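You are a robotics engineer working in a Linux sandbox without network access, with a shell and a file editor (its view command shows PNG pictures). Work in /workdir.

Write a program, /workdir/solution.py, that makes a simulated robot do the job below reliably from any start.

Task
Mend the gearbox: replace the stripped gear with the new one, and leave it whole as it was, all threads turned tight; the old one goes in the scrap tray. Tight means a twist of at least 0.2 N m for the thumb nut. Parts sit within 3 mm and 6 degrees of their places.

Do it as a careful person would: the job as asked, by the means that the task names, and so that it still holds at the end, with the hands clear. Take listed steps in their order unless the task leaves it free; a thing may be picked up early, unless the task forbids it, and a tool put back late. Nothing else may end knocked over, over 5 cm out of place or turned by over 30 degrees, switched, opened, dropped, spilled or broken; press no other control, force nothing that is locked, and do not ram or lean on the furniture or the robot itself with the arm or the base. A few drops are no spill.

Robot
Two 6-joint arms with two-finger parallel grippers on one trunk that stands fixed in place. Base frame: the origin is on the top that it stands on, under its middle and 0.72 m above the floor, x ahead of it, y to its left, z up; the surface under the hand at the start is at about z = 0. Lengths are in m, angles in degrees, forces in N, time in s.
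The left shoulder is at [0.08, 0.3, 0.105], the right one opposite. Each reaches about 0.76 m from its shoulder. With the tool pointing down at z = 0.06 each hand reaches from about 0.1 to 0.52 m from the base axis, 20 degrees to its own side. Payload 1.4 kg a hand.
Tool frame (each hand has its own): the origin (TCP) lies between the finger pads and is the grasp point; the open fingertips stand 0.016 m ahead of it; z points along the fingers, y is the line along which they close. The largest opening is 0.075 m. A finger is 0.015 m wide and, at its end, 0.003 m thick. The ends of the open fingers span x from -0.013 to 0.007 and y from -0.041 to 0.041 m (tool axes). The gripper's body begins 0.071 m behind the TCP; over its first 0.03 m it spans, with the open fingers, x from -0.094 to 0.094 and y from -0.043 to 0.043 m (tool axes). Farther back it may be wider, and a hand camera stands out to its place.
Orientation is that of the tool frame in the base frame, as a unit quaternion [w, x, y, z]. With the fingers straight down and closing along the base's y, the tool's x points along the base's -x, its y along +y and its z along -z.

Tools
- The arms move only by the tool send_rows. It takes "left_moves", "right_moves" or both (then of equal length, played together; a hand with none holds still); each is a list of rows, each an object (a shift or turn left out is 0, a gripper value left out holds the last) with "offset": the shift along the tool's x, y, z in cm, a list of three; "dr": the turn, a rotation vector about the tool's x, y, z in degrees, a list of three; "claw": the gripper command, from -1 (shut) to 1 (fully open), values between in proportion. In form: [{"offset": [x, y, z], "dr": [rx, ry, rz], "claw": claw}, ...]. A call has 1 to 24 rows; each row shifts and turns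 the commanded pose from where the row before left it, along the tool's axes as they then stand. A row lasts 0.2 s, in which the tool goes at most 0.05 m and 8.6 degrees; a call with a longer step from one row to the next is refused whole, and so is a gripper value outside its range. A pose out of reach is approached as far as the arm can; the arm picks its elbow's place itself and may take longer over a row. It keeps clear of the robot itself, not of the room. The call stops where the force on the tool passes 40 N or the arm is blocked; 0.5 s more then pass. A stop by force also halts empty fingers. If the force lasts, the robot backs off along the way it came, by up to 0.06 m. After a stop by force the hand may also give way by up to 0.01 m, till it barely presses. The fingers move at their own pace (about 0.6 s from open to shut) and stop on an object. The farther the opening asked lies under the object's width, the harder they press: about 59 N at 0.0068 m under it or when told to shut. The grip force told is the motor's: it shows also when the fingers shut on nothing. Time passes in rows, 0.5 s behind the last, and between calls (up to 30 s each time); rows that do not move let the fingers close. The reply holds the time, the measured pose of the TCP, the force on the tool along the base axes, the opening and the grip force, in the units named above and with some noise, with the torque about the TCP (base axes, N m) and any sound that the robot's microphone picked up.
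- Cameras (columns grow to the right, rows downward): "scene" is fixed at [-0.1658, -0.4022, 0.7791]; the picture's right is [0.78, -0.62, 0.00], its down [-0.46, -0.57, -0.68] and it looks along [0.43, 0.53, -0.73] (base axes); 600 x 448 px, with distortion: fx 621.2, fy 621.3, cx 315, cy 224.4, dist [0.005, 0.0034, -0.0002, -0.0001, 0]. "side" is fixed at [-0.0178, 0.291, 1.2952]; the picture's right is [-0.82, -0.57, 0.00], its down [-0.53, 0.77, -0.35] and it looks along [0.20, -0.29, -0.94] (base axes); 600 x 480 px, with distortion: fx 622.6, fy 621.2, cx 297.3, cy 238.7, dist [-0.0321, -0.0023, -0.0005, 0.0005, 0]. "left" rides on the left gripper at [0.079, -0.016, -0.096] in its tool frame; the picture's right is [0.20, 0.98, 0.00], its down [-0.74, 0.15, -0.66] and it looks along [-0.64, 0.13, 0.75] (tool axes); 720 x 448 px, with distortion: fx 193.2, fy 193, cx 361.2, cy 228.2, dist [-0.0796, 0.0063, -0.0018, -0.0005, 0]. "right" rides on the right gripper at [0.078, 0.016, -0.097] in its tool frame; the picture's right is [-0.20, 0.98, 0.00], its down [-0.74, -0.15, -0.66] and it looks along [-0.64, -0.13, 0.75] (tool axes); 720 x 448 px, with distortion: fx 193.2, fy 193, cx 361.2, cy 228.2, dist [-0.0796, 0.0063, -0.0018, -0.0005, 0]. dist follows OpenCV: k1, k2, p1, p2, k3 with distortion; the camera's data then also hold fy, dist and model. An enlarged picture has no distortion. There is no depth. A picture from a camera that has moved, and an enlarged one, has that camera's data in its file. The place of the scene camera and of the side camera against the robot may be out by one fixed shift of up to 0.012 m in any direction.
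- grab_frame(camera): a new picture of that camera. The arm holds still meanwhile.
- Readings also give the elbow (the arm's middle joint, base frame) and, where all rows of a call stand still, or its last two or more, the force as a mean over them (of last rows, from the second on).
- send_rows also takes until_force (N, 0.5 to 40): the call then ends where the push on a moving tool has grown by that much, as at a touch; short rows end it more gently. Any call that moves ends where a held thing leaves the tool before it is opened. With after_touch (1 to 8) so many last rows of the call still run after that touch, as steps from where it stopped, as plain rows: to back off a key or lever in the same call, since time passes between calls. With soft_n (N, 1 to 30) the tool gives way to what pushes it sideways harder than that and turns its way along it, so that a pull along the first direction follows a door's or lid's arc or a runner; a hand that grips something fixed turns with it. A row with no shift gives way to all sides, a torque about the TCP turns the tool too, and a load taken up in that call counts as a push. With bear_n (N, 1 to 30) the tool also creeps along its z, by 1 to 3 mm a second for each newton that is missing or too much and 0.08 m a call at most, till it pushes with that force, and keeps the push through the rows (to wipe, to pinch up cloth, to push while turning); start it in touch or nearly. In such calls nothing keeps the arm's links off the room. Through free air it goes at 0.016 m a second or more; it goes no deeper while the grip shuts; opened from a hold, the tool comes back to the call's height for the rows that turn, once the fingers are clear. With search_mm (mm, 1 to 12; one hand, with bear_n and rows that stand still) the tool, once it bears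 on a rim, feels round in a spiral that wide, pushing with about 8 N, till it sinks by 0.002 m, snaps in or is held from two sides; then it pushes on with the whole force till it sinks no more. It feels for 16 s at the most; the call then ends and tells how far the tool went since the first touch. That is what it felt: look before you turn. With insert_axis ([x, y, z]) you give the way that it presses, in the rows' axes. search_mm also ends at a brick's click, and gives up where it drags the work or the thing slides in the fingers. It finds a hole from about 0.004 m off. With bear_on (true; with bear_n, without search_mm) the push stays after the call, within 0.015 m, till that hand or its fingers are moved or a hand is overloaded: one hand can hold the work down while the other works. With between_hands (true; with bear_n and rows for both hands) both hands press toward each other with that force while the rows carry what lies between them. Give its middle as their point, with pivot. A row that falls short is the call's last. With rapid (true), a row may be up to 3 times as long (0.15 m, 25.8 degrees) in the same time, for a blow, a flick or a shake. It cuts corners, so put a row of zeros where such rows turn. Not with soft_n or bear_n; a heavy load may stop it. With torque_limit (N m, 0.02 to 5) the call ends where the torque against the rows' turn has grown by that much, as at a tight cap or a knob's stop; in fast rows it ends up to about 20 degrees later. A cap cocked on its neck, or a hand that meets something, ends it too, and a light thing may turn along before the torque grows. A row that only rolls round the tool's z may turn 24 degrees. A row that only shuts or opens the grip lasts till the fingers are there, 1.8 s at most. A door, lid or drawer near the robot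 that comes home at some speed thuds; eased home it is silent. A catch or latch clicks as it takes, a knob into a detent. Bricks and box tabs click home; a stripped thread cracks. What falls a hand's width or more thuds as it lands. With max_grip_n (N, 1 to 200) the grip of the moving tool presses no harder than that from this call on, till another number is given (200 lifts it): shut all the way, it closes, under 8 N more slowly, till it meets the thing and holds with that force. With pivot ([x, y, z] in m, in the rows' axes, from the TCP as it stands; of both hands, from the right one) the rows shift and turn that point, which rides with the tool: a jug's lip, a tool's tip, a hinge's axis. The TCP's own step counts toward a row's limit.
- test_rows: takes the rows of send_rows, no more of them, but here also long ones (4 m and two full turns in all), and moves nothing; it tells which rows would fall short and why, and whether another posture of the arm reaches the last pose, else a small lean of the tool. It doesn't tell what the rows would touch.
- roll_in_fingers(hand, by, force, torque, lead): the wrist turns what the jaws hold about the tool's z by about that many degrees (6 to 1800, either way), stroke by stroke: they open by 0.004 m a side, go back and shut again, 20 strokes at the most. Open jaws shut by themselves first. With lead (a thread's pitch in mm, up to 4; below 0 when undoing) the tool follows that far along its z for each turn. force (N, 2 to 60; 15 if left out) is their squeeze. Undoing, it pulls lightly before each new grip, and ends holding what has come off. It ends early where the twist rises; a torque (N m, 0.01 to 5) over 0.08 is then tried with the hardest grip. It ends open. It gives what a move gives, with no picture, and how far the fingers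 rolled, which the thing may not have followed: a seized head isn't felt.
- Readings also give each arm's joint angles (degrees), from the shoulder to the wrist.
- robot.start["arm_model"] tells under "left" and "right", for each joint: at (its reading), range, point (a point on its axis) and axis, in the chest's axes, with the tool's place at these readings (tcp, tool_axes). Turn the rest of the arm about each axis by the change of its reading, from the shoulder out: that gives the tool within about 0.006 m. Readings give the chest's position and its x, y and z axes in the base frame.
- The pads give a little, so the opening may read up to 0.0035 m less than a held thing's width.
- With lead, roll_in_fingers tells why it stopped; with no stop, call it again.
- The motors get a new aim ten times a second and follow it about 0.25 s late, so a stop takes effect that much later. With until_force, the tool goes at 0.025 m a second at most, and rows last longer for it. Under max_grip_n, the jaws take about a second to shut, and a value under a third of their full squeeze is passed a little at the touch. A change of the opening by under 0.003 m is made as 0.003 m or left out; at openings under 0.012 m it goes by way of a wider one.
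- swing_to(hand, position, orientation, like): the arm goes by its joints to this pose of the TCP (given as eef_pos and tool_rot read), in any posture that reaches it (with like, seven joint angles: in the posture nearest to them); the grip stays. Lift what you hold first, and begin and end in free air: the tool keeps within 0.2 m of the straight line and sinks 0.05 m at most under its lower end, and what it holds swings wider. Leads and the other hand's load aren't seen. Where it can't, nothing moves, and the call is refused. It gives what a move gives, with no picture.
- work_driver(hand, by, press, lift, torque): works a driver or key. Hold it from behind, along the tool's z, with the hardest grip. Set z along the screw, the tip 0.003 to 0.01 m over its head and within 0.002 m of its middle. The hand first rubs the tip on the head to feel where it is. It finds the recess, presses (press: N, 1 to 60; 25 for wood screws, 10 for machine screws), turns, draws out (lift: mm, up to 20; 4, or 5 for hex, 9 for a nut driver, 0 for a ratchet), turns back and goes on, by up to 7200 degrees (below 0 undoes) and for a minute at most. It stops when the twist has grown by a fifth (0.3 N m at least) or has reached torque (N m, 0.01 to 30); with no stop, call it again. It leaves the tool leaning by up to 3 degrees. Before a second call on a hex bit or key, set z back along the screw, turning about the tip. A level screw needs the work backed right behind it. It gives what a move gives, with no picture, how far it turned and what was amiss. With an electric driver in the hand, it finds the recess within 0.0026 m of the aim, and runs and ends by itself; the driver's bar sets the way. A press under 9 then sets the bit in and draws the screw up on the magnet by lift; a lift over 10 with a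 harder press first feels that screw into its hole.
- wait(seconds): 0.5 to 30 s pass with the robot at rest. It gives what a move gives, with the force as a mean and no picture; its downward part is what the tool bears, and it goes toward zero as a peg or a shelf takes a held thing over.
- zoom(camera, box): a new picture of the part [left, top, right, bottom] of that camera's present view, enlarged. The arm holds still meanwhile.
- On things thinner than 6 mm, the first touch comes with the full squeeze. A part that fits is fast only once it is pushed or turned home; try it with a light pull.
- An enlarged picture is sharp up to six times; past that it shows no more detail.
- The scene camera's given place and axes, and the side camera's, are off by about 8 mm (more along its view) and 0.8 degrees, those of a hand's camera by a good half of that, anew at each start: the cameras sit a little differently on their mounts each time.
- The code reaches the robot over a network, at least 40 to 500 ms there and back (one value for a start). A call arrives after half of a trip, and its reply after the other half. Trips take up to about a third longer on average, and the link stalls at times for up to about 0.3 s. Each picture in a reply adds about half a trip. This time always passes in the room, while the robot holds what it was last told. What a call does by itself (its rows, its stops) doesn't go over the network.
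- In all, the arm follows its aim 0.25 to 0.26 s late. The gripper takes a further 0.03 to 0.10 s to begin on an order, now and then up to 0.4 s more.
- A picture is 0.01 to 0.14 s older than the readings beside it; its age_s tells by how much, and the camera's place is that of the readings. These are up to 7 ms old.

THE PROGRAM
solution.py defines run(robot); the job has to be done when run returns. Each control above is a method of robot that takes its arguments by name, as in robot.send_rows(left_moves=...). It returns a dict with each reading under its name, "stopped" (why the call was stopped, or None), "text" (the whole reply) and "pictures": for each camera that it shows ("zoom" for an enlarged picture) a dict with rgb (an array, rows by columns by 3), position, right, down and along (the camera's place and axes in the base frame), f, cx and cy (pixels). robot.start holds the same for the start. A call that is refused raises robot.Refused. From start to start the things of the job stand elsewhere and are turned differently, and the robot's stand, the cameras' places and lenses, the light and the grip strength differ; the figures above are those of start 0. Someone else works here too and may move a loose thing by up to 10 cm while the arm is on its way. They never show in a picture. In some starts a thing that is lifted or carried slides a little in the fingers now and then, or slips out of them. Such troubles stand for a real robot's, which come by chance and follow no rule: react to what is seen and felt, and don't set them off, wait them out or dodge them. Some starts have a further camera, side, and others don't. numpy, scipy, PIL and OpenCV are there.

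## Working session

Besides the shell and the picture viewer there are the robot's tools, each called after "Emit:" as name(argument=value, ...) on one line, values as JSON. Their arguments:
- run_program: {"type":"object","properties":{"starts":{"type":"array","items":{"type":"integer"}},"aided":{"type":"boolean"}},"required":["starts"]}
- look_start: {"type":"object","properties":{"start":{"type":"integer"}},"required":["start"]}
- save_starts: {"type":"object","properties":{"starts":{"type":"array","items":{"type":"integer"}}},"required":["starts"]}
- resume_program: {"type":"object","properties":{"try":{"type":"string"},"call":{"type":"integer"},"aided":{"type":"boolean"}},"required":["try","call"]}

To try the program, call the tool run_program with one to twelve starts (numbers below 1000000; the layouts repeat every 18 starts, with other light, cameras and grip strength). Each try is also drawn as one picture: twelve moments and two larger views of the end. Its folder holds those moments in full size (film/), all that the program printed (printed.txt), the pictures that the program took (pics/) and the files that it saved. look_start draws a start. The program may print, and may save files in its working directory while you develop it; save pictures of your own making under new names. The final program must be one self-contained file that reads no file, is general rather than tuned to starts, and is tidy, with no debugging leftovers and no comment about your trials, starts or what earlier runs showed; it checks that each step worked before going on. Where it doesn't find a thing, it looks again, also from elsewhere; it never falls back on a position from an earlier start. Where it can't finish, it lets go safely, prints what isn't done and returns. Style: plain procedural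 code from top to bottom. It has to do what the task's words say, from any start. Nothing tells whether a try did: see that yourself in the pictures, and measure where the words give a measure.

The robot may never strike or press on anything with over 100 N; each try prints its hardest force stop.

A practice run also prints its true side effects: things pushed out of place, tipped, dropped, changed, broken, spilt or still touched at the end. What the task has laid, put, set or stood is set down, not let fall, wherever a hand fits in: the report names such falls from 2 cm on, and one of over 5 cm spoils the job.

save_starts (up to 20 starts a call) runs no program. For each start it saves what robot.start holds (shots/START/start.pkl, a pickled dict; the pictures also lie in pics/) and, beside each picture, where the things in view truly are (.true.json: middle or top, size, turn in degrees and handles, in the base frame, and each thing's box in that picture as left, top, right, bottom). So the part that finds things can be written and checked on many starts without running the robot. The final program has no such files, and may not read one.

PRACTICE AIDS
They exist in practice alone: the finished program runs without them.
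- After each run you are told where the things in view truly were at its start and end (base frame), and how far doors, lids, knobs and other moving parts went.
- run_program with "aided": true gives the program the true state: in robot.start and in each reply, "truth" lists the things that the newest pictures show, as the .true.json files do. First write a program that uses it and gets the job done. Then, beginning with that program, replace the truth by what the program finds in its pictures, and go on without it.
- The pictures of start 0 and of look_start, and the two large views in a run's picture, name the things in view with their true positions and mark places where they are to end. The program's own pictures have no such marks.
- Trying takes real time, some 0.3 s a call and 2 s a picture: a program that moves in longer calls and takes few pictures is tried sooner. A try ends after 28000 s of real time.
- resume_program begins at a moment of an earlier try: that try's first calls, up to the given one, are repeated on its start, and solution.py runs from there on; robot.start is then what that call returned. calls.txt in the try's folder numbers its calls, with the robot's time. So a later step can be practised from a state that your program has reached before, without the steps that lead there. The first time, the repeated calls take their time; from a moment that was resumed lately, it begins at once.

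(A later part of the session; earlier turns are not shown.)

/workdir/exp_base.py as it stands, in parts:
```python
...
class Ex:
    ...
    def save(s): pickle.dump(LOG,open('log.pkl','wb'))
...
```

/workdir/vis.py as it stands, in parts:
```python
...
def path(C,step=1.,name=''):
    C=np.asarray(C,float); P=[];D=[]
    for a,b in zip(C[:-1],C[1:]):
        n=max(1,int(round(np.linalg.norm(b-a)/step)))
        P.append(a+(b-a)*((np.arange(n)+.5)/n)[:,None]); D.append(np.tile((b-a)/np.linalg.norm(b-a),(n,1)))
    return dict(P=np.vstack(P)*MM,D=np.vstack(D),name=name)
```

View /workdir/runs/058_start1022/film.png

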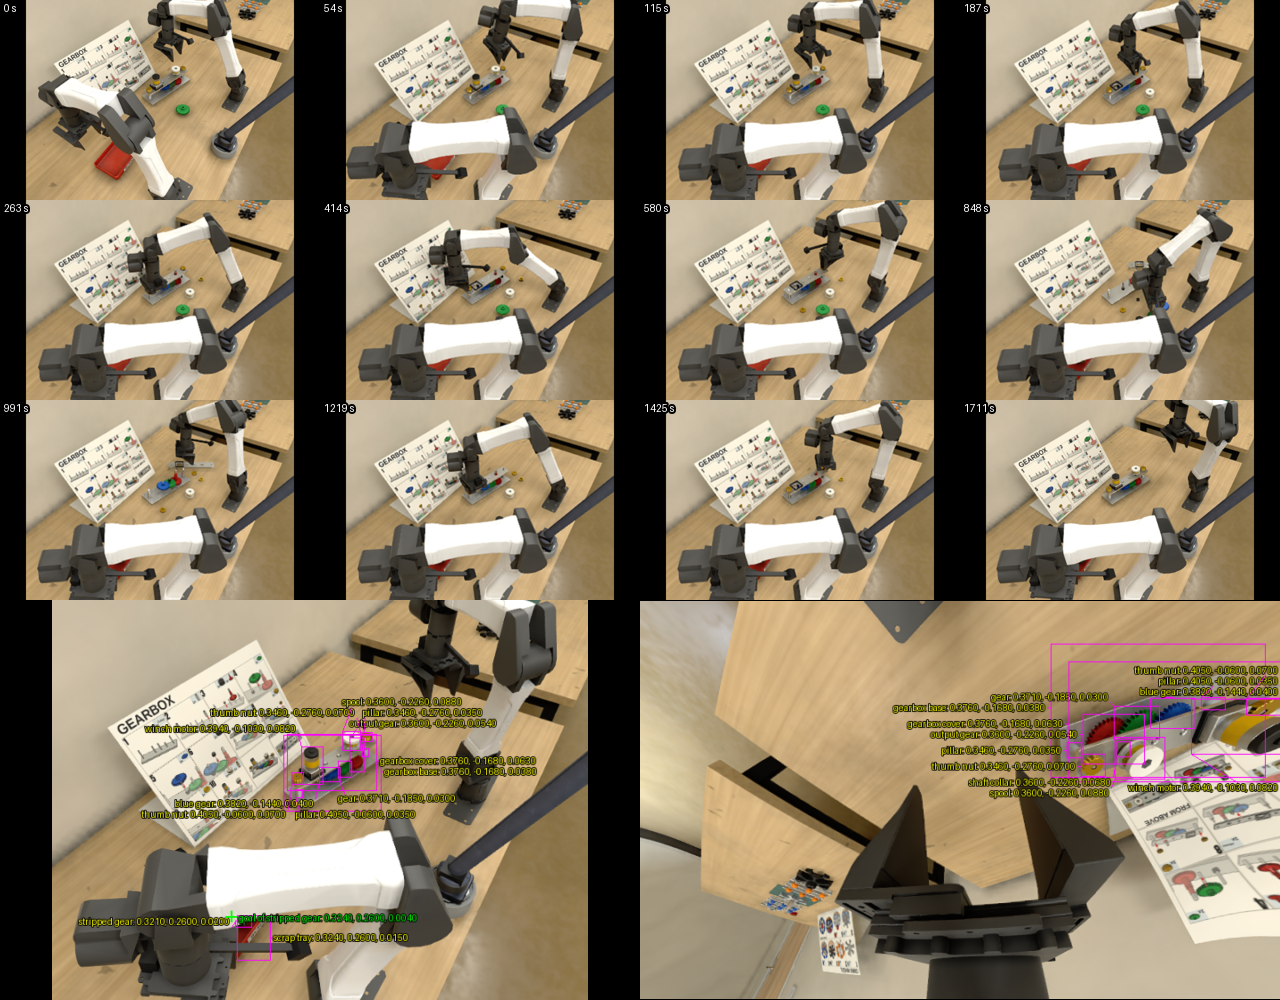

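Emit:
run_program(starts=[1024,1025,1026,1027,1028,1029,1030,1031])

```text
start 1024: the program ran to its end; ended at 1629 s after 933 calls; force stops 0; side effects: none; picture: runs/059_start1024/film.png
truly, at the start (base frame, m): gearbox base middle [0.259, 0.069, 0.038], turned -55.0 degrees; output gear middle [0.294, 0.02, 0.054], turned -55.0 degrees; gear middle [0.378, -0.297, 0.016], turned -47.0 degrees; blue gear middle [0.245, 0.089, 0.04], turned -55.0 degrees; pillar middle [0.195, 0.161, 0.035], turned -55.0 degrees; pillar middle [0.324, -0.023, 0.035], turned -55.0 degrees; gearbox cover middle [0.259, 0.069, 0.063], turned -55.0 degrees; thumb nut middle [0.195, 0.161, 0.07], turned -55.0 degrees; thumb nut middle [0.324, -0.023, 0.07], turned -55.0 degrees; winch motor middle [0.221, 0.124, 0.082], turned -55.0 degrees; spool middle [0.294, 0.02, 0.088], turned -55.0 degrees; stripped gear middle [0.27, 0.054, 0.03], turned -55.0 degrees; scrap tray top [0.324, 0.36, 0.004], turned -87.0 degrees; scrap tray middle [0.324, 0.36, 0.015], turned -87.0 degrees; leaflet middle [0.548, 0.081, 0.133], turned -93.0 degrees
truly, at the end (base frame, m): gearbox base middle [0.258, 0.069, 0.038], turned -54.0 degrees; output gear middle [0.293, 0.02, 0.054], turned -49.0 degrees; gear middle [0.269, 0.055, 0.03], turned -100.0 degrees; blue gear middle [0.243, 0.088, 0.04], turned -54.0 degrees; pillar middle [0.191, 0.16, 0.035], turned -54.0 degrees; pillar middle [0.323, -0.022, 0.035], turned -54.0 degrees; gearbox cover middle [0.258, 0.069, 0.063], turned -54.0 degrees; thumb nut middle [0.192, 0.159, 0.07], turned 166.0 degrees; thumb nut middle [0.324, -0.021, 0.07], turned -129.0 degrees; winch motor middle [0.219, 0.123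, 0.082], turned -54.0 degrees; spool middle [0.293, 0.02, 0.088], turned -49.0 degrees; stripped gear middle [0.326, 0.363, 0.02], turned 145.0 degrees; scrap tray top [0.324, 0.36, 0.004], turned -87.0 degrees; scrap tray middle [0.324, 0.36, 0.015], turned -87.0 degrees
The gearbox is mended, and the stripped gear lies in the scrap tray.

start 1025: the program ran to its end; ended at 1454 s after 945 calls; force stops 0; side effects: none; picture: runs/059_start1025/film.png
truly, at the start (base frame, m): gearbox base middle [0.313, 0.288, 0.038], turned -128.0 degrees; output gear middle [0.276, 0.24, 0.054], turned -128.0 degrees; spacer middle [0.328, 0.307, 0.019], turned -128.0 degrees; gear middle [0.253, -0.063, 0.016], turned -104.0 degrees; blue gear middle [0.328, 0.307, 0.04], turned -128.0 degrees; spacer middle [0.302, 0.273, 0.05], turned -128.0 degrees; pillar middle [0.381, 0.376, 0.035], turned -128.0 degrees; pillar middle [0.244, 0.199, 0.035], turned -128.0 degrees; gearbox cover middle [0.313, 0.288, 0.063], turned -128.0 degrees; shaft collar middle [0.276, 0.24, 0.068], turned -128.0 degrees; thumb nut middle [0.381, 0.376, 0.07], turned -128.0 degrees; thumb nut middle [0.244, 0.199, 0.07], turned -128.0 degrees; winch motor middle [0.354, 0.341, 0.082], turned -128.0 degrees; spool middle [0.276, 0.24, 0.088], turned -128.0 degrees; stripped gear middle [0.302, 0.273, 0.03], turned -128.0 degrees; scrap tray top [0.274, 0.51, 0.004], turned -87.0 degrees
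truly, at the end (base frame, m): gearbox base middle [0.31, 0.289, 0.038], turned -128.0 degrees; output gear middle [0.273, 0.242, 0.054], turned -124.0 degrees; spacer middle [0.325, 0.308, 0.019], turned -129.0 degrees; gear middle [0.3, 0.275, 0.03], turned 127.0 degrees; blue gear middle [0.325, 0.309, 0.04], turned -130.0 degrees; spacer middle [0.299, 0.275, 0.05], turned -117.0 degrees; pillar middle [0.379, 0.377, 0.035], turned -128.0 degrees; pillar middle [0.241, 0.201, 0.035], turned -128.0 degrees; gearbox cover middle [0.31, 0.289, 0.063], turned -129.0 degrees; shaft collar middle [0.273, 0.242, 0.068], turned -128.0 degrees; thumb nut middle [0.38, 0.377, 0.07], turned 174.0 degrees; thumb nut middle [0.241, 0.201, 0.07], turned 162.0 degrees; winch motor middle [0.352, 0.341, 0.082], turned -128.0 degrees; spool middle [0.273, 0.242, 0.088], turned -125.0 degrees; stripped gear middle [0.275, 0.508, 0.02], turned 96.0 degrees; scrap tray top [0.274, 0.51, 0.004], turned -87.0 degrees
The gearbox is mended, and the stripped gear lies in the scrap tray.

start 1026: the program ran to its end; ended at 1753 s after 1031 calls; force stops 0; side effects: none; picture: runs/059_start1026/film.png
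truly, at the start (base frame, m): gearbox base middle [0.399, -0.011, 0.038], turned -88.0 degrees; output gear middle [0.401, -0.071, 0.054], turned -88.0 degrees; gear middle [0.239, -0.177, 0.016], turned -100.0 degrees; blue gear middle [0.398, 0.014, 0.04], turned -88.0 degrees; pillar middle [0.395, 0.101, 0.035], turned -88.0 degrees; pillar middle [0.402, -0.123, 0.035], turned -88.0 degrees; gearbox cover middle [0.399, -0.011, 0.063], turned -88.0 degrees; shaft collar middle [0.401, -0.071, 0.068], turned -88.0 degrees; thumb nut middle [0.395, 0.101, 0.07], turned -88.0 degrees; thumb nut middle [0.402, -0.123, 0.07], turned -88.0 degrees; winch motor middle [0.396, 0.056, 0.082], turned -88.0 degrees; spool middle [0.401, -0.071, 0.088], turned -88.0 degrees; stripped gear middle [0.399, -0.029, 0.03], turned -88.0 degrees; scrap tray top [0.239, 0.153, 0.004], turned 137.0 degrees; scrap tray middle [0.239, 0.153, 0.015], turned 137.0 degrees; leaflet middle [0.587, -0.15, 0.133], turned -95.0 degrees
truly, at the end (base frame, m): gearbox base middle [0.399, -0.012, 0.038], turned -90.0 degrees; output gear middle [0.399, -0.072, 0.054], turned -87.0 degrees; spacer middle [0.399, 0.013, 0.019], turned -91.0 degrees; gear middle [0.399, -0.029, 0.03], turned 138.0 degrees; blue gear middle [0.399, 0.013, 0.04], turned -54.0 degrees; spacer middle [0.399, -0.029, 0.05], turned -98.0 degrees; pillar middle [0.399, 0.1, 0.035], turned -90.0 degrees; pillar middle [0.399, -0.124, 0.035], turned -90.0 degrees; gearbox cover middle [0.399, -0.012, 0.063], turned -90.0 degrees; shaft collar middle [0.399, -0.072, 0.068], turned -140.0 degrees; thumb nut middle [0.399, 0.1, 0.07], turned -169.0 degrees; thumb nut middle [0.399, -0.124, 0.07], turned 38.0 degrees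; winch motor middle [0.4, 0.055, 0.082], turned -90.0 degrees; spool middle [0.399, -0.072, 0.088], turned -87.0 degrees; stripped gear middle [0.238, 0.152, 0.02], turned 69.0 degrees; scrap tray top [0.239, 0.153, 0.004], turned 137.0 degrees
The gearbox is mended, and the stripped gear lies in the scrap tray.

start 1027: the program ran to its end; ended at 1809 s after 1181 calls; force stops 0; side effects: none; picture: runs/059_start1027/film.png
truly, at the start (base frame, m): gearbox base middle [0.235, 0.218, 0.038], turned -129.0 degrees; output gear middle [0.197, 0.171, 0.054], turned -129.0 degrees; spacer middle [0.25, 0.238, 0.019], turned -129.0 degrees; gear middle [0.325, -0.007, 0.016], turned -3.0 degrees; blue gear middle [0.25, 0.238, 0.04], turned -129.0 degrees; pillar middle [0.305, 0.306, 0.035], turned -129.0 degrees; pillar middle [0.165, 0.131, 0.035], turned -129.0 degrees; gearbox cover middle [0.235, 0.218, 0.063], turned -129.0 degrees; shaft collar middle [0.197, 0.171, 0.068], turned -129.0 degrees; thumb nut middle [0.305, 0.306, 0.07], turned -129.0 degrees; thumb nut middle [0.165, 0.131, 0.07], turned -129.0 degrees; winch motor middle [0.277, 0.271, 0.082], turned -129.0 degrees; spool middle [0.197, 0.171, 0.088], turned -129.0 degrees; stripped gear middle [0.224, 0.204, 0.03], turned -129.0 degrees; scrap tray top [0.274, 0.51, 0.004], turned -87.0 degrees; leaflet middle [0.52, 0.267, 0.133], turned -84.0 degrees
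truly, at the end (base frame, m): gearbox base middle [0.233, 0.224, 0.038], turned -127.0 degrees; output gear middle [0.197, 0.176, 0.054], turned -125.0 degrees; spacer middle [0.248, 0.244, 0.019], turned -127.0 degrees; gear middle [0.223, 0.21, 0.03], turned -76.0 degrees; blue gear middle [0.247, 0.244, 0.04], turned -128.0 degrees; spacer middle [0.223, 0.21, 0.05], turned -127.0 degrees; pillar middle [0.3, 0.314, 0.035], turned -127.0 degrees; pillar middle [0.166, 0.135, 0.035], turned -127.0 degrees; gearbox cover middle [0.233, 0.224, 0.063], turned -127.0 degrees; shaft collar middle [0.196, 0.176, 0.068], turned -127.0 degrees; thumb nut middle [0.3, 0.314, 0.07], turned 25.0 degrees; thumb nut middle [0.166, 0.135, 0.07], turned -85.0 degrees; winch motor middle [0.273, 0.277, 0.082], turned -128.0 degrees; spool middle [0.197, 0.176, 0.088], turned -125.0 degrees; stripped gear middle [0.277, 0.51, 0.02], turned 41.0 degrees; scrap tray top [0.274, 0.51, 0.004], turned -87.0 degrees
The gearbox is mended, and the stripped gear lies in the scrap tray.

start 1028: the program ran to its end; ended at 1618 s after 923 calls; force stops 0; side effects: none; picture: runs/059_start1028/film.png
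truly, at the start (base frame, m): gearbox base middle [0.183, 0.05, 0.038], turned -92.0 degrees; output gear middle [0.181, -0.01, 0.054], turned -92.0 degrees; gear middle [0.385, -0.149, 0.016], turned -153.0 degrees; blue gear middle [0.184, 0.075, 0.04], turned -92.0 degrees; pillar middle [0.188, 0.162, 0.035], turned -92.0 degrees; pillar middle [0.179, -0.061, 0.035], turned -92.0 degrees; gearbox cover middle [0.183, 0.05, 0.063], turned -92.0 degrees; shaft collar middle [0.181, -0.01, 0.068], turned -92.0 degrees; thumb nut middle [0.188, 0.162, 0.07], turned -92.0 degrees; thumb nut middle [0.179, -0.062, 0.07], turned -92.0 degrees; winch motor middle [0.186, 0.117, 0.082], turned -92.0 degrees; spool middle [0.181, -0.01, 0.088], turned -92.0 degrees; stripped gear middle [0.182, 0.033, 0.03], turned -92.0 degrees; scrap tray top [0.379, 0.045, 0.004], turned -138.0 degrees; scrap tray middle [0.379, 0.045, 0.015], turned -138.0 degrees; leaflet middle [0.6, -0.103, 0.133], turned -95.0 degrees
truly, at the end (base frame, m): gearbox base middle [0.191, 0.049, 0.038], turned -92.0 degrees; output gear middle [0.189, -0.011, 0.054], turned -92.0 degrees; spacer middle [0.192, 0.074, 0.019], turned -92.0 degrees; gear middle [0.19, 0.032, 0.03], turned 117.0 degrees; blue gear middle [0.192, 0.074, 0.04], turned -79.0 degrees; spacer middle [0.19, 0.032, 0.05], turned -91.0 degrees; pillar middle [0.194, 0.161, 0.035], turned -92.0 degrees; pillar middle [0.187, -0.063, 0.035], turned -92.0 degrees; gearbox cover middle [0.191, 0.049, 0.063], turned -92.0 degrees; shaft collar middle [0.189, -0.011, 0.068], turned -92.0 degrees; thumb nut middle [0.194, 0.161, 0.07], turned -46.0 degrees; thumb nut middle [0.187, -0.063, 0.07], turned -143.0 degrees; winch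 motor middle [0.193, 0.116, 0.082], turned -92.0 degrees; spool middle [0.189, -0.011, 0.088], turned -92.0 degrees; stripped gear middle [0.378, 0.05, 0.02], turned 95.0 degrees; scrap tray top [0.379, 0.045, 0.004], turned -138.0 degrees
The gearbox is mended, and the stripped gear lies in the scrap tray.

start 1029: the program ran to its end; ended at 1466 s after 961 calls; force stops 0; side effects: none; picture: runs/059_start1029/film.png
truly, at the start (base frame, m): gearbox base middle [0.248, -0.05, 0.038], turned -108.0 degrees; output gear middle [0.229, -0.108, 0.054], turned -108.0 degrees; gear middle [0.331, -0.246, 0.016], turned 177.0 degrees; blue gear middle [0.256, -0.027, 0.04], turned -108.0 degrees; pillar middle [0.284, 0.056, 0.035], turned -108.0 degrees; pillar middle [0.213, -0.157, 0.035], turned -108.0 degrees; gearbox cover middle [0.248, -0.05, 0.063], turned -108.0 degrees; thumb nut middle [0.284, 0.056, 0.07], turned -108.0 degrees; thumb nut middle [0.213, -0.157, 0.07], turned -108.0 degrees; winch motor middle [0.27, 0.013, 0.082], turned -108.0 degrees; spool middle [0.229, -0.108, 0.088], turned -108.0 degrees; stripped gear middle [0.243, -0.067, 0.03], turned -108.0 degrees; scrap tray top [0.324, 0.26, 0.004], turned -87.0 degrees; scrap tray middle [0.324, 0.26, 0.015], turned -87.0 degrees; leaflet middle [0.574, -0.05, 0.133], turned -86.0 degrees
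truly, at the end (base frame, m): gearbox base middle [0.246, -0.051, 0.038], turned -109.0 degrees; output gear middle [0.226, -0.107, 0.054], turned -111.0 degrees; gear middle [0.241, -0.067, 0.03], turned 71.0 degrees; blue gear middle [0.255, -0.028, 0.04], turned -109.0 degrees; spacer middle [0.24, -0.067, 0.05], turned -127.0 degrees; pillar middle [0.209, -0.156, 0.035], turned -109.0 degrees; gearbox cover middle [0.246, -0.051, 0.063], turned -110.0 degrees; shaft collar middle [0.226, -0.107, 0.068], turned -110.0 degrees; thumb nut middle [0.284, 0.055, 0.07], turned -18.0 degrees; thumb nut middle [0.209, -0.156, 0.07], turned -76.0 degrees; winch motor middle [0.269, 0.012, 0.082], turned -109.0 degrees; spool middle [0.226, -0.107, 0.088], turned -111.0 degrees; stripped gear middle [0.325, 0.263, 0.02], turned 115.0 degrees; scrap tray top [0.324, 0.26, 0.004], turned -87.0 degrees; scrap tray middle [0.324, 0.26, 0.015], turned -87.0 degrees
The gearbox is mended, and the stripped gear lies in the scrap tray.

start 1030: the program ran to its end; ended at 1474 s after 923 calls; force stops 0; side effects: none; picture: runs/059_start1030/film.png
truly, at the start (base frame, m): gearbox base middle [0.316, -0.17, 0.038], turned -76.0 degrees; output gear middle [0.331, -0.228, 0.054], turned -76.0 degrees; spacer middle [0.31, -0.146, 0.019], turned -76.0 degrees; gear middle [0.176, -0.063, 0.016], turned 59.0 degrees; blue gear middle [0.31, -0.146, 0.04], turned -76.0 degrees; pillar middle [0.289, -0.061, 0.035], turned -76.0 degrees; pillar middle [0.344, -0.279, 0.035], turned -76.0 degrees; gearbox cover middle [0.316, -0.17, 0.063], turned -76.0 degrees; shaft collar middle [0.331, -0.228, 0.068], turned -76.0 degrees; thumb nut middle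 [0.289, -0.061, 0.07], turned -76.0 degrees; thumb nut middle [0.344, -0.279, 0.07], turned -76.0 degrees; winch motor middle [0.3, -0.105, 0.082], turned -76.0 degrees; spool middle [0.331, -0.228, 0.088], turned -76.0 degrees; stripped gear middle [0.321, -0.187, 0.03], turned -76.0 degrees; scrap tray top [0.324, 0.16, 0.004], turned -87.0 degrees; scrap tray middle [0.324, 0.16, 0.015], turned -87.0 degrees
truly, at the end (base frame, m): gearbox base middle [0.316, -0.171, 0.038], turned -75.0 degrees; output gear middle [0.332, -0.229, 0.054], turned -74.0 degrees; spacer middle [0.31, -0.147, 0.019], turned -75.0 degrees; gear middle [0.32, -0.188, 0.03], turned -16.0 degrees; blue gear middle [0.309, -0.147, 0.04], turned -75.0 degrees; pillar middle [0.287, -0.063, 0.035], turned -75.0 degrees; pillar middle [0.345, -0.279, 0.035], turned -75.0 degrees; gearbox cover middle [0.316, -0.171, 0.063], turned -75.0 degrees; shaft collar middle [0.332, -0.229, 0.068], turned -83.0 degrees; thumb nut middle [0.287, -0.063, 0.07], turned 29.0 degrees; thumb nut middle [0.345, -0.279, 0.07], turned -108.0 degrees; winch motor middle [0.299, -0.106, 0.082], turned -74.0 degrees; spool middle [0.332, -0.229, 0.088], turned -74.0 degrees; stripped gear middle [0.325, 0.162, 0.02], turned 62.0 degrees; scrap tray top [0.324, 0.16, 0.004], turned -87.0 degrees; scrap tray middle [0.324, 0.16, 0.015], turned -87.0 degrees
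The gearbox is mended, and the stripped gear lies in the scrap tray.

start 1031: the program ran to its end; ended at 1757 s after 1311 calls; force stops 0; side effects: none; picture: runs/059_start1031/film.png
truly, at the start (base frame, m): gearbox base middle [0.211, 0.024, 0.038], turned -143.0 degrees; output gear middle [0.162, -0.012, 0.054], turned -143.0 degrees; spacer middle [0.23, 0.038, 0.019], turned -143.0 degrees; gear middle [0.255, -0.28, 0.016], turned -46.0 degrees; blue gear middle [0.23, 0.038, 0.04], turned -143.0 degrees; pillar middle [0.3, 0.091, 0.035], turned -143.0 degrees; pillar middle [0.121, -0.043, 0.035], turned -143.0 degrees; gearbox cover middle [0.211, 0.024, 0.063], turned -143.0 degrees; shaft collar middle [0.162, -0.012, 0.068], turned -143.0 degrees; thumb nut middle [0.3, 0.091, 0.07], turned -143.0 degrees; thumb nut middle [0.121, -0.043, 0.07], turned -143.0 degrees; winch motor middle [0.264, 0.064, 0.082], turned -143.0 degrees; spool middle [0.162, -0.012, 0.088], turned -143.0 degrees; stripped gear middle [0.196, 0.013, 0.03], turned -143.0 degrees; scrap tray top [0.274, 0.31, 0.004], turned -87.0 degrees; scrap tray middle [0.274, 0.31, 0.015], turned -87.0 degrees
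truly, at the end (base frame, m): gearbox base middle [0.208, 0.024, 0.038], turned -145.0 degrees; output gear middle [0.159, -0.011, 0.054], turned -140.0 degrees; spacer middle [0.228, 0.038, 0.019], turned -144.0 degrees; gear middle [0.193, 0.013, 0.03], turned 168.0 degrees; blue gear middle [0.228, 0.038, 0.04], turned -144.0 degrees; pillar middle [0.299, 0.088, 0.035], turned -145.0 degrees; pillar middle [0.116, -0.041, 0.035], turned -145.0 degrees; gearbox cover middle [0.208, 0.024, 0.063], turned -145.0 degrees; shaft collar middle [0.158, -0.011, 0.068], turned -156.0 degrees; thumb nut middle [0.299, 0.089, 0.07], turned -158.0 degrees; thumb nut middle [0.116, -0.041, 0.07], turned 85.0 degrees; winch motor middle [0.262, 0.063, 0.082], turned -146.0 degrees; spool middle [0.159, -0.011, 0.088], turned -140.0 degrees; stripped gear middle [0.271, 0.312, 0.02], turned 123.0 degrees; scrap tray top [0.274, 0.31, 0.004], turned -87.0 degrees; scrap tray middle [0.274, 0.31, 0.015], turned -87.0 degrees
The gearbox is mended, and the stripped gear lies in the scrap tray.
```

```bash
cd /workdir && cmp solution.py old/final_v12.py && for s in 1024 1025 1026 1027 1028 1029 1030 1031; do echo "== $s"; grep grab_frame runs/059_start$s/calls.txt | awk '$1>60' | cut -c1-80 | head -12; done; cat t40.py; ls runs/059_start1024/film | head -20; for d in runs/058_* runs/059_*; do echo $d $(wc -l < $d/printed.txt); done
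```

```text
== 1024
407 736.8 s grab_frame
== 1025
412 665.7 s grab_frame
== 1026
446 795.1 s grab_frame
499 875.2 s grab_frame
589 1024.7 s grab_frame
592 1029.0 s grab_frame
== 1027
506 789.9 s grab_frame
529 822.8 s grab_frame
532 827.4 s grab_frame
643 988.9 s grab_frame
646 994.7 s grab_frame
== 1028
412 753.1 s grab_frame
== 1029
421 675.8 s grab_frame
== 1030
399 670.0 s grab_frame
810 1312.8 s grab_frame
814 1317.2 s grab_frame
817 1322.0 s grab_frame
== 1031
577 795.8 s grab_frame
import sys,glob,os,re
from PIL import Image,ImageDraw
# t40.py out run:call[:before:after] ...
rows=[]
for a in sys.argv[2:]:
    p=a.split(':'); run,n=p[0],int(p[1]); b=int(p[2]) if len(p)>2 else 3; f=int(p[3]) if len(p)>3 else 4
    d='runs/'+run
    calls=[l.split() for l in open(d+'/calls.txt')]
    calls=[(int(c[0]),c[1],c[3]) for c in calls if c[3] in('zoom','grab_frame')]
    pics=sorted([x for x in glob.glob(d+'/pics/*.png') if not os.path.basename(x).startswith('000')],key=lambda x:int(os.path.basename(x).split('_')[0]))
    k=[c[0] for c in calls].index(n)
    rows.append([(pics[i],'%s c%d %ss'%(run[-4:],calls[i][0],calls[i][1])) for i in range(k-b,min(len(pics),k+f+1))])
W,H=240,150
M=Image.new('RGB',(W*max(map(len,rows)),H*len(rows)))
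for r,row in enumerate(rows):
    for c,(f,t) in enumerate(row):
        im=Image.open(f).convert('RGB').resize((W,H),Image.LANCZOS); ImageDraw.Draw(im).text((2,2),t,fill=(255,255,0)); M.paste(im,(c*W,r*H))
M.save(sys.argv[1])
00_0s.png
01_51s.png
02_91s.png
03_177s.png
04_247s.png
05_396s.png
06_554s.png
07_800s.png
08_940s.png
09_1165s.png
10_1363s.png
11_1629s.png
runs/058_start1016 1
runs/058_start1017 1
runs/058_start1018 1
runs/058_start1019 1
runs/058_start1020 1
runs/058_start1021 1
runs/058_start1022 1
runs/058_start1023 1
runs/059_start1024 1
runs/059_start1025 1
runs/059_start1026 1
runs/059_start1027 1
runs/059_start1028 1
runs/059_start1029 1
runs/059_start1030 1
runs/059_start1031 1
```

View /workdir/runs/059_start1024/film.png

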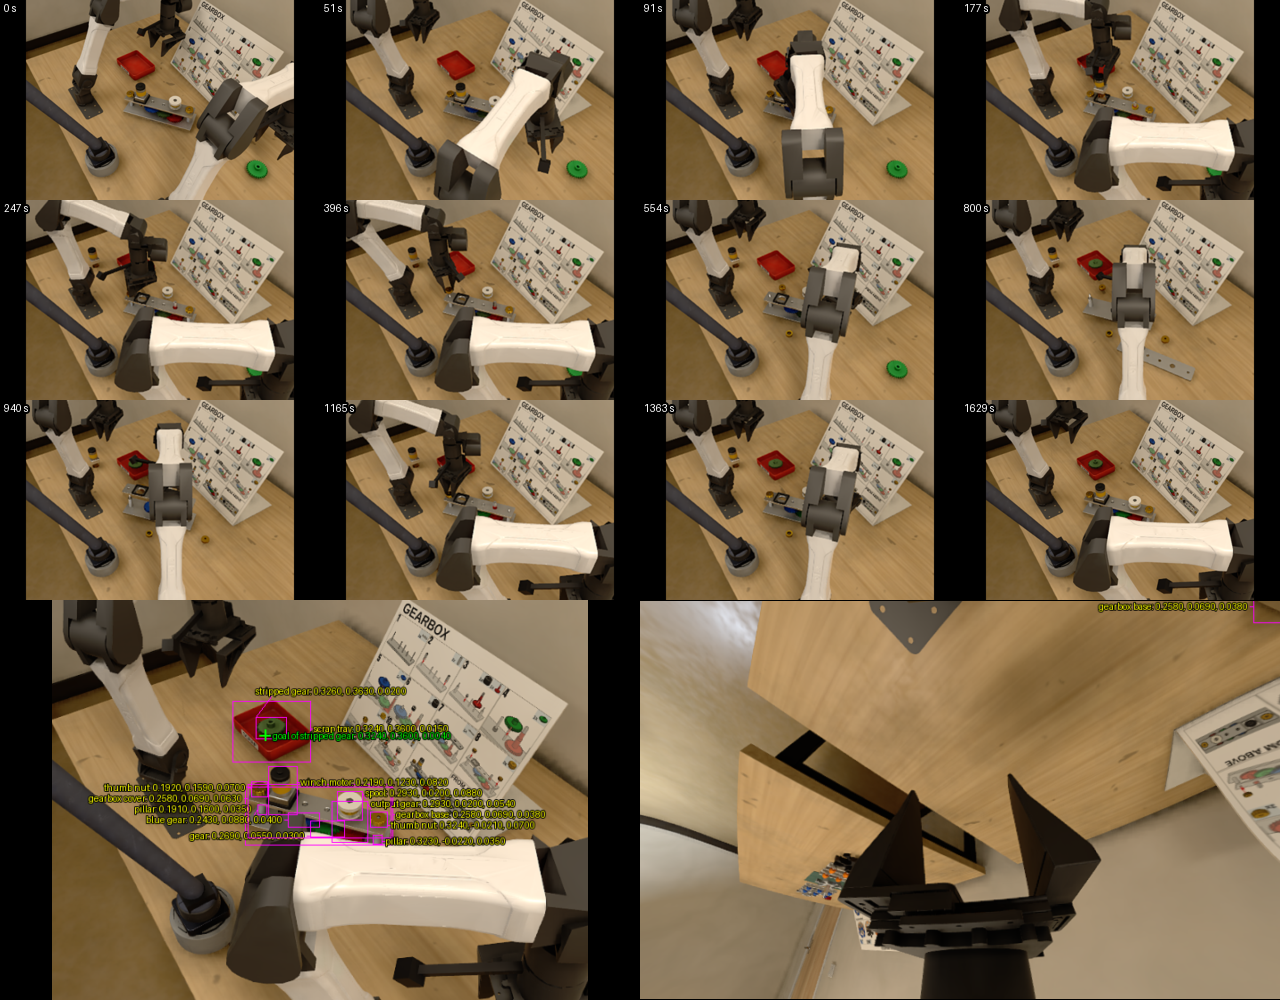

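```bash
cd /workdir && python3 t40.py v/m.png 058_start1016:564:3:4 058_start1019:695:3:4 058_start1019:722:3:4 058_start1019:746:3:4 058_start1020:372:3:4 058_start1022:528:3:4 && python3 t40.py v/m2.png 059_start1026:446:3:4 059_start1026:499:3:4 059_start1026:589:3:4 059_start1027:529:3:4 059_start1027:643:3:4 059_start1030:810:3:4
```

```text
(no output)
```

View /workdir/v/m.png

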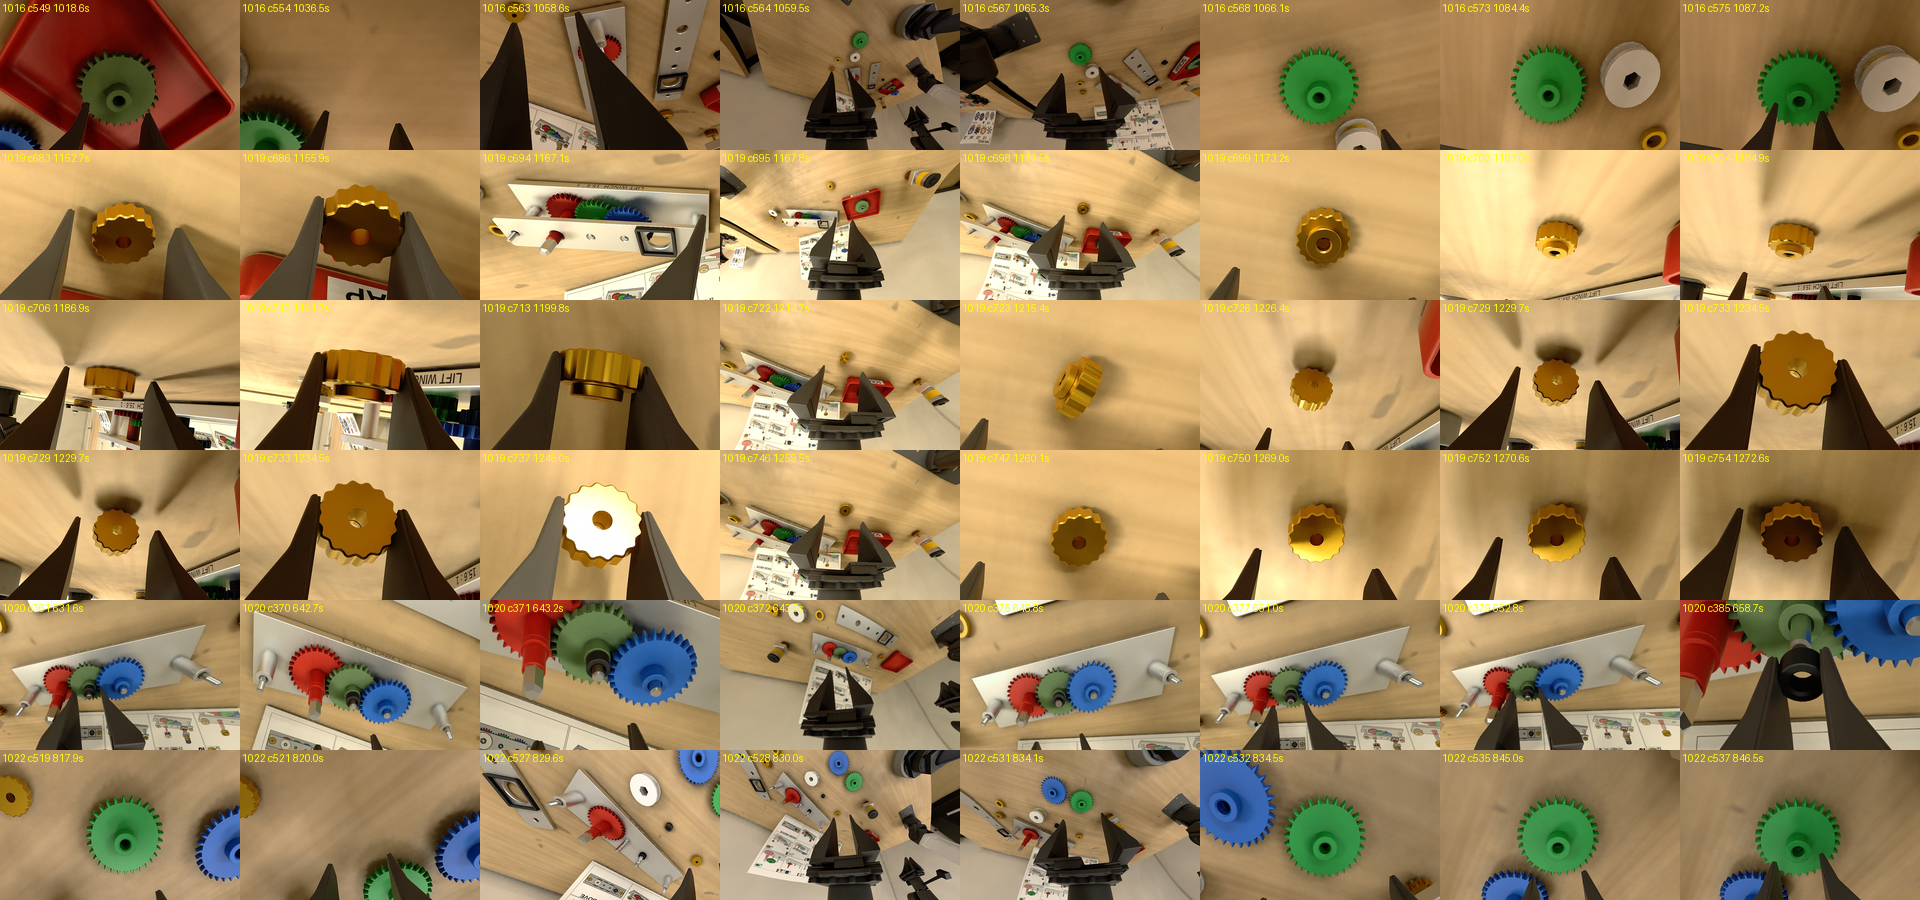

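View /workdir/v/m2.png

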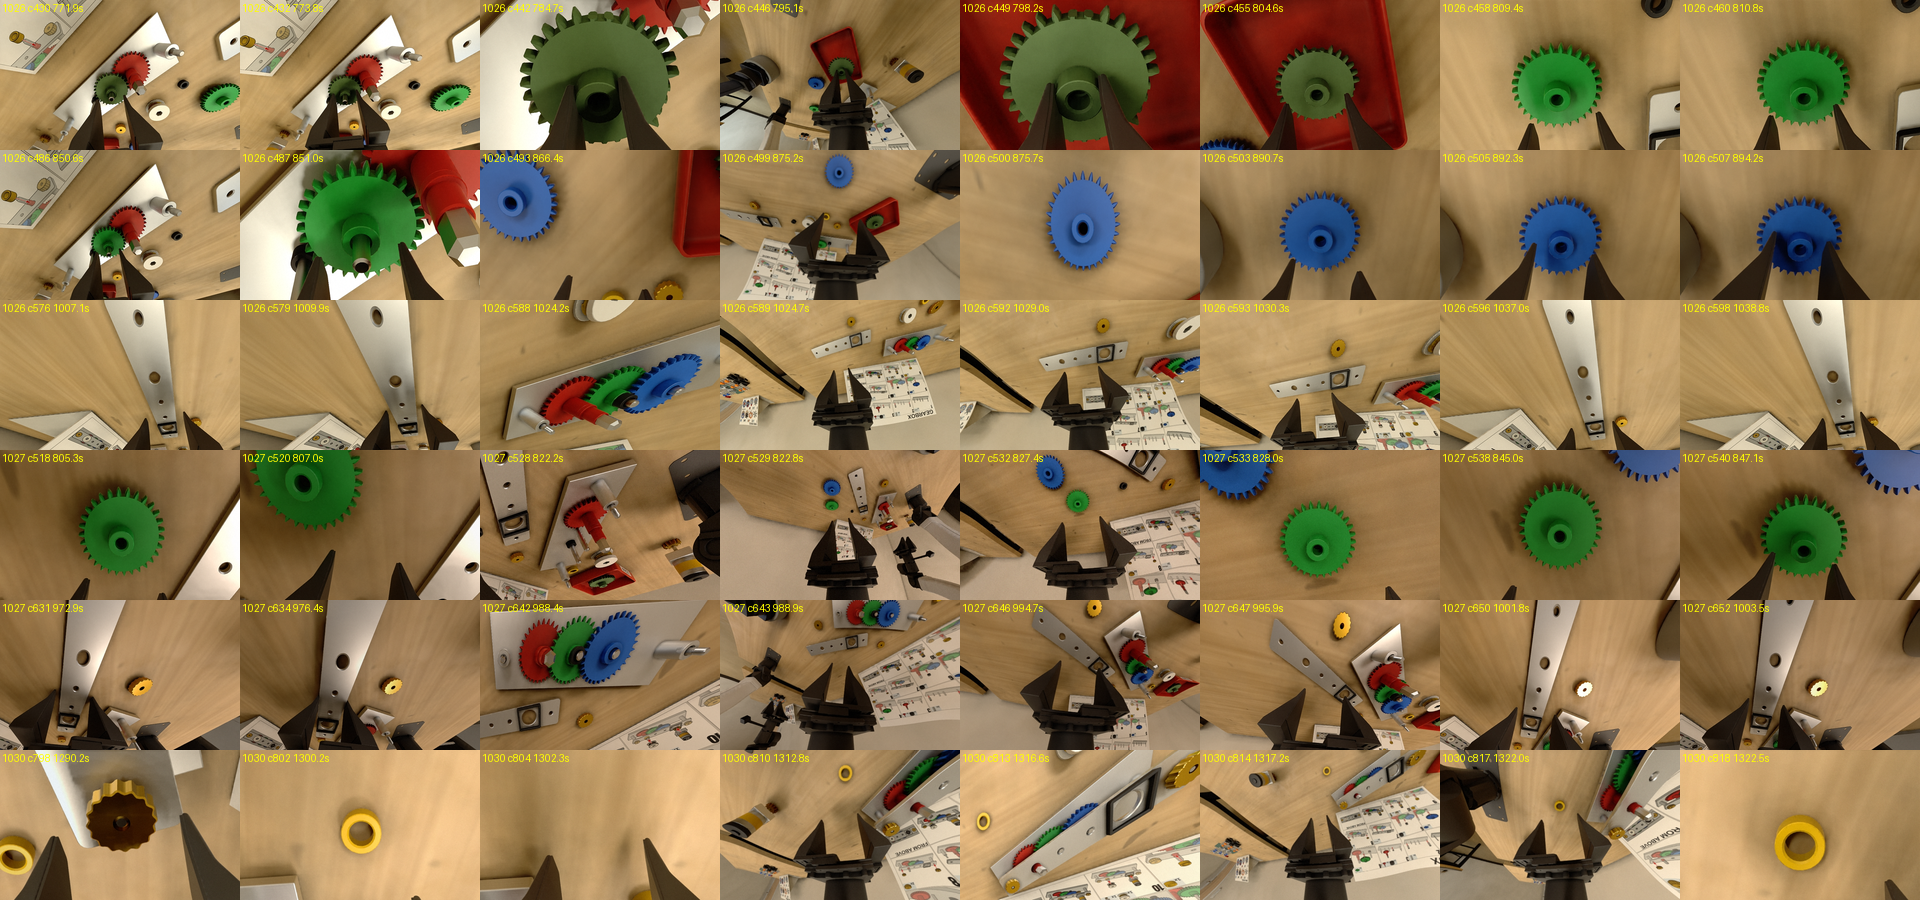

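```bash
cd /workdir && sed -n '574,592p' runs/059_start1026/calls.txt | tr '\n' ';'; echo; sed -n '629,646p' runs/059_start1027/calls.txt | tr '\n' ';'; echo; for d in runs/058_* runs/059_*; do echo $d $(grep -c zoom $d/calls.txt) zooms $(grep -c roll_in $d/calls.txt) rolls; done
cat > t50.py <<'E'
import sys,glob,os
from PIL import Image,ImageDraw
# t50.py out run from to [cols]: contact sheet of all pictures between two calls
d='runs/'+sys.argv[2]; a,b=int(sys.argv[3]),int(sys.argv[4]); cols=int(sys.argv[5]) if len(sys.argv)>5 else 12
calls=[l.split() for l in open(d+'/calls.txt')]
calls=[(int(c[0]),c[1],c[3]) for c in calls if c[3] in('zoom','grab_frame')]
pics=sorted([x for x in glob.glob(d+'/pics/*.png') if not os.path.basename(x).startswith('000')],key=lambda x:int(os.path.basename(x).split('_')[0]))
sel=[(p,c) for p,c in zip(pics,calls) if a<=c[0]<=b]
W,H=160,100
M=Image.new('RGB',(W*cols,H*((len(sel)+cols-1)//cols)))
for i,(p,c) in enumerate(sel):
    im=Image.open(p).convert('RGB').resize((W,H),Image.LANCZOS); ImageDraw.Draw(im).text((2,2),'c%d'%c[0],fill=(255,255,0)); M.paste(im,(i%cols*W,i//cols*H))
M.save(sys.argv[1]); print(len(sel))
E
python3 t50.py v/m.png 059_start1031 0 2000 12
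```

```text
574 1004.8 s zoom;575 1006.8 s send_rows;576 1007.1 s zoom;577 1008.3 s send_rows;578 1009.7 s send_rows;579 1009.9 s zoom;580 1011.1 s send_rows;581 1012.7 s send_rows;582 1014.4 s send_rows;583 1015.6 s send_rows;584 1016.5 s swing_to;585 1018.6 s send_rows;586 1019.6 s swing_to;587 1024.0 s send_rows;588 1024.2 s zoom;589 1024.7 s grab_frame;590 1027.0 s swing_to;591 1028.7 s send_rows;592 1029.0 s grab_frame;
629 971.1 s zoom;630 972.6 s send_rows;631 972.9 s zoom;632 974.7 s send_rows;633 976.2 s send_rows;634 976.4 s zoom;635 977.6 s swing_to;636 979.9 s send_rows;637 981.0 s send_rows;638 982.0 s swing_to;639 983.3 s send_rows;640 984.2 s swing_to;641 988.2 s send_rows;642 988.4 s zoom;643 988.9 s grab_frame;644 991.7 s swing_to;645 994.5 s send_rows;646 994.7 s grab_frame;
runs/058_start1016 319 zooms 0 rolls
runs/058_start1017 245 zooms 0 rolls
runs/058_start1018 233 zooms 0 rolls
runs/058_start1019 329 zooms 0 rolls
runs/058_start1020 298 zooms 0 rolls
runs/058_start1021 304 zooms 0 rolls
runs/058_start1022 296 zooms 0 rolls
runs/058_start1023 247 zooms 0 rolls
runs/059_start1024 240 zooms 0 rolls
runs/059_start1025 241 zooms 0 rolls
runs/059_start1026 260 zooms 0 rolls
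runs/059_start1027 315 zooms 0 rolls
runs/059_start1028 239 zooms 0 rolls
runs/059_start1029 240 zooms 0 rolls
runs/059_start1030 240 zooms 0 rolls
runs/059_start1031 345 zooms 0 rolls
358
```

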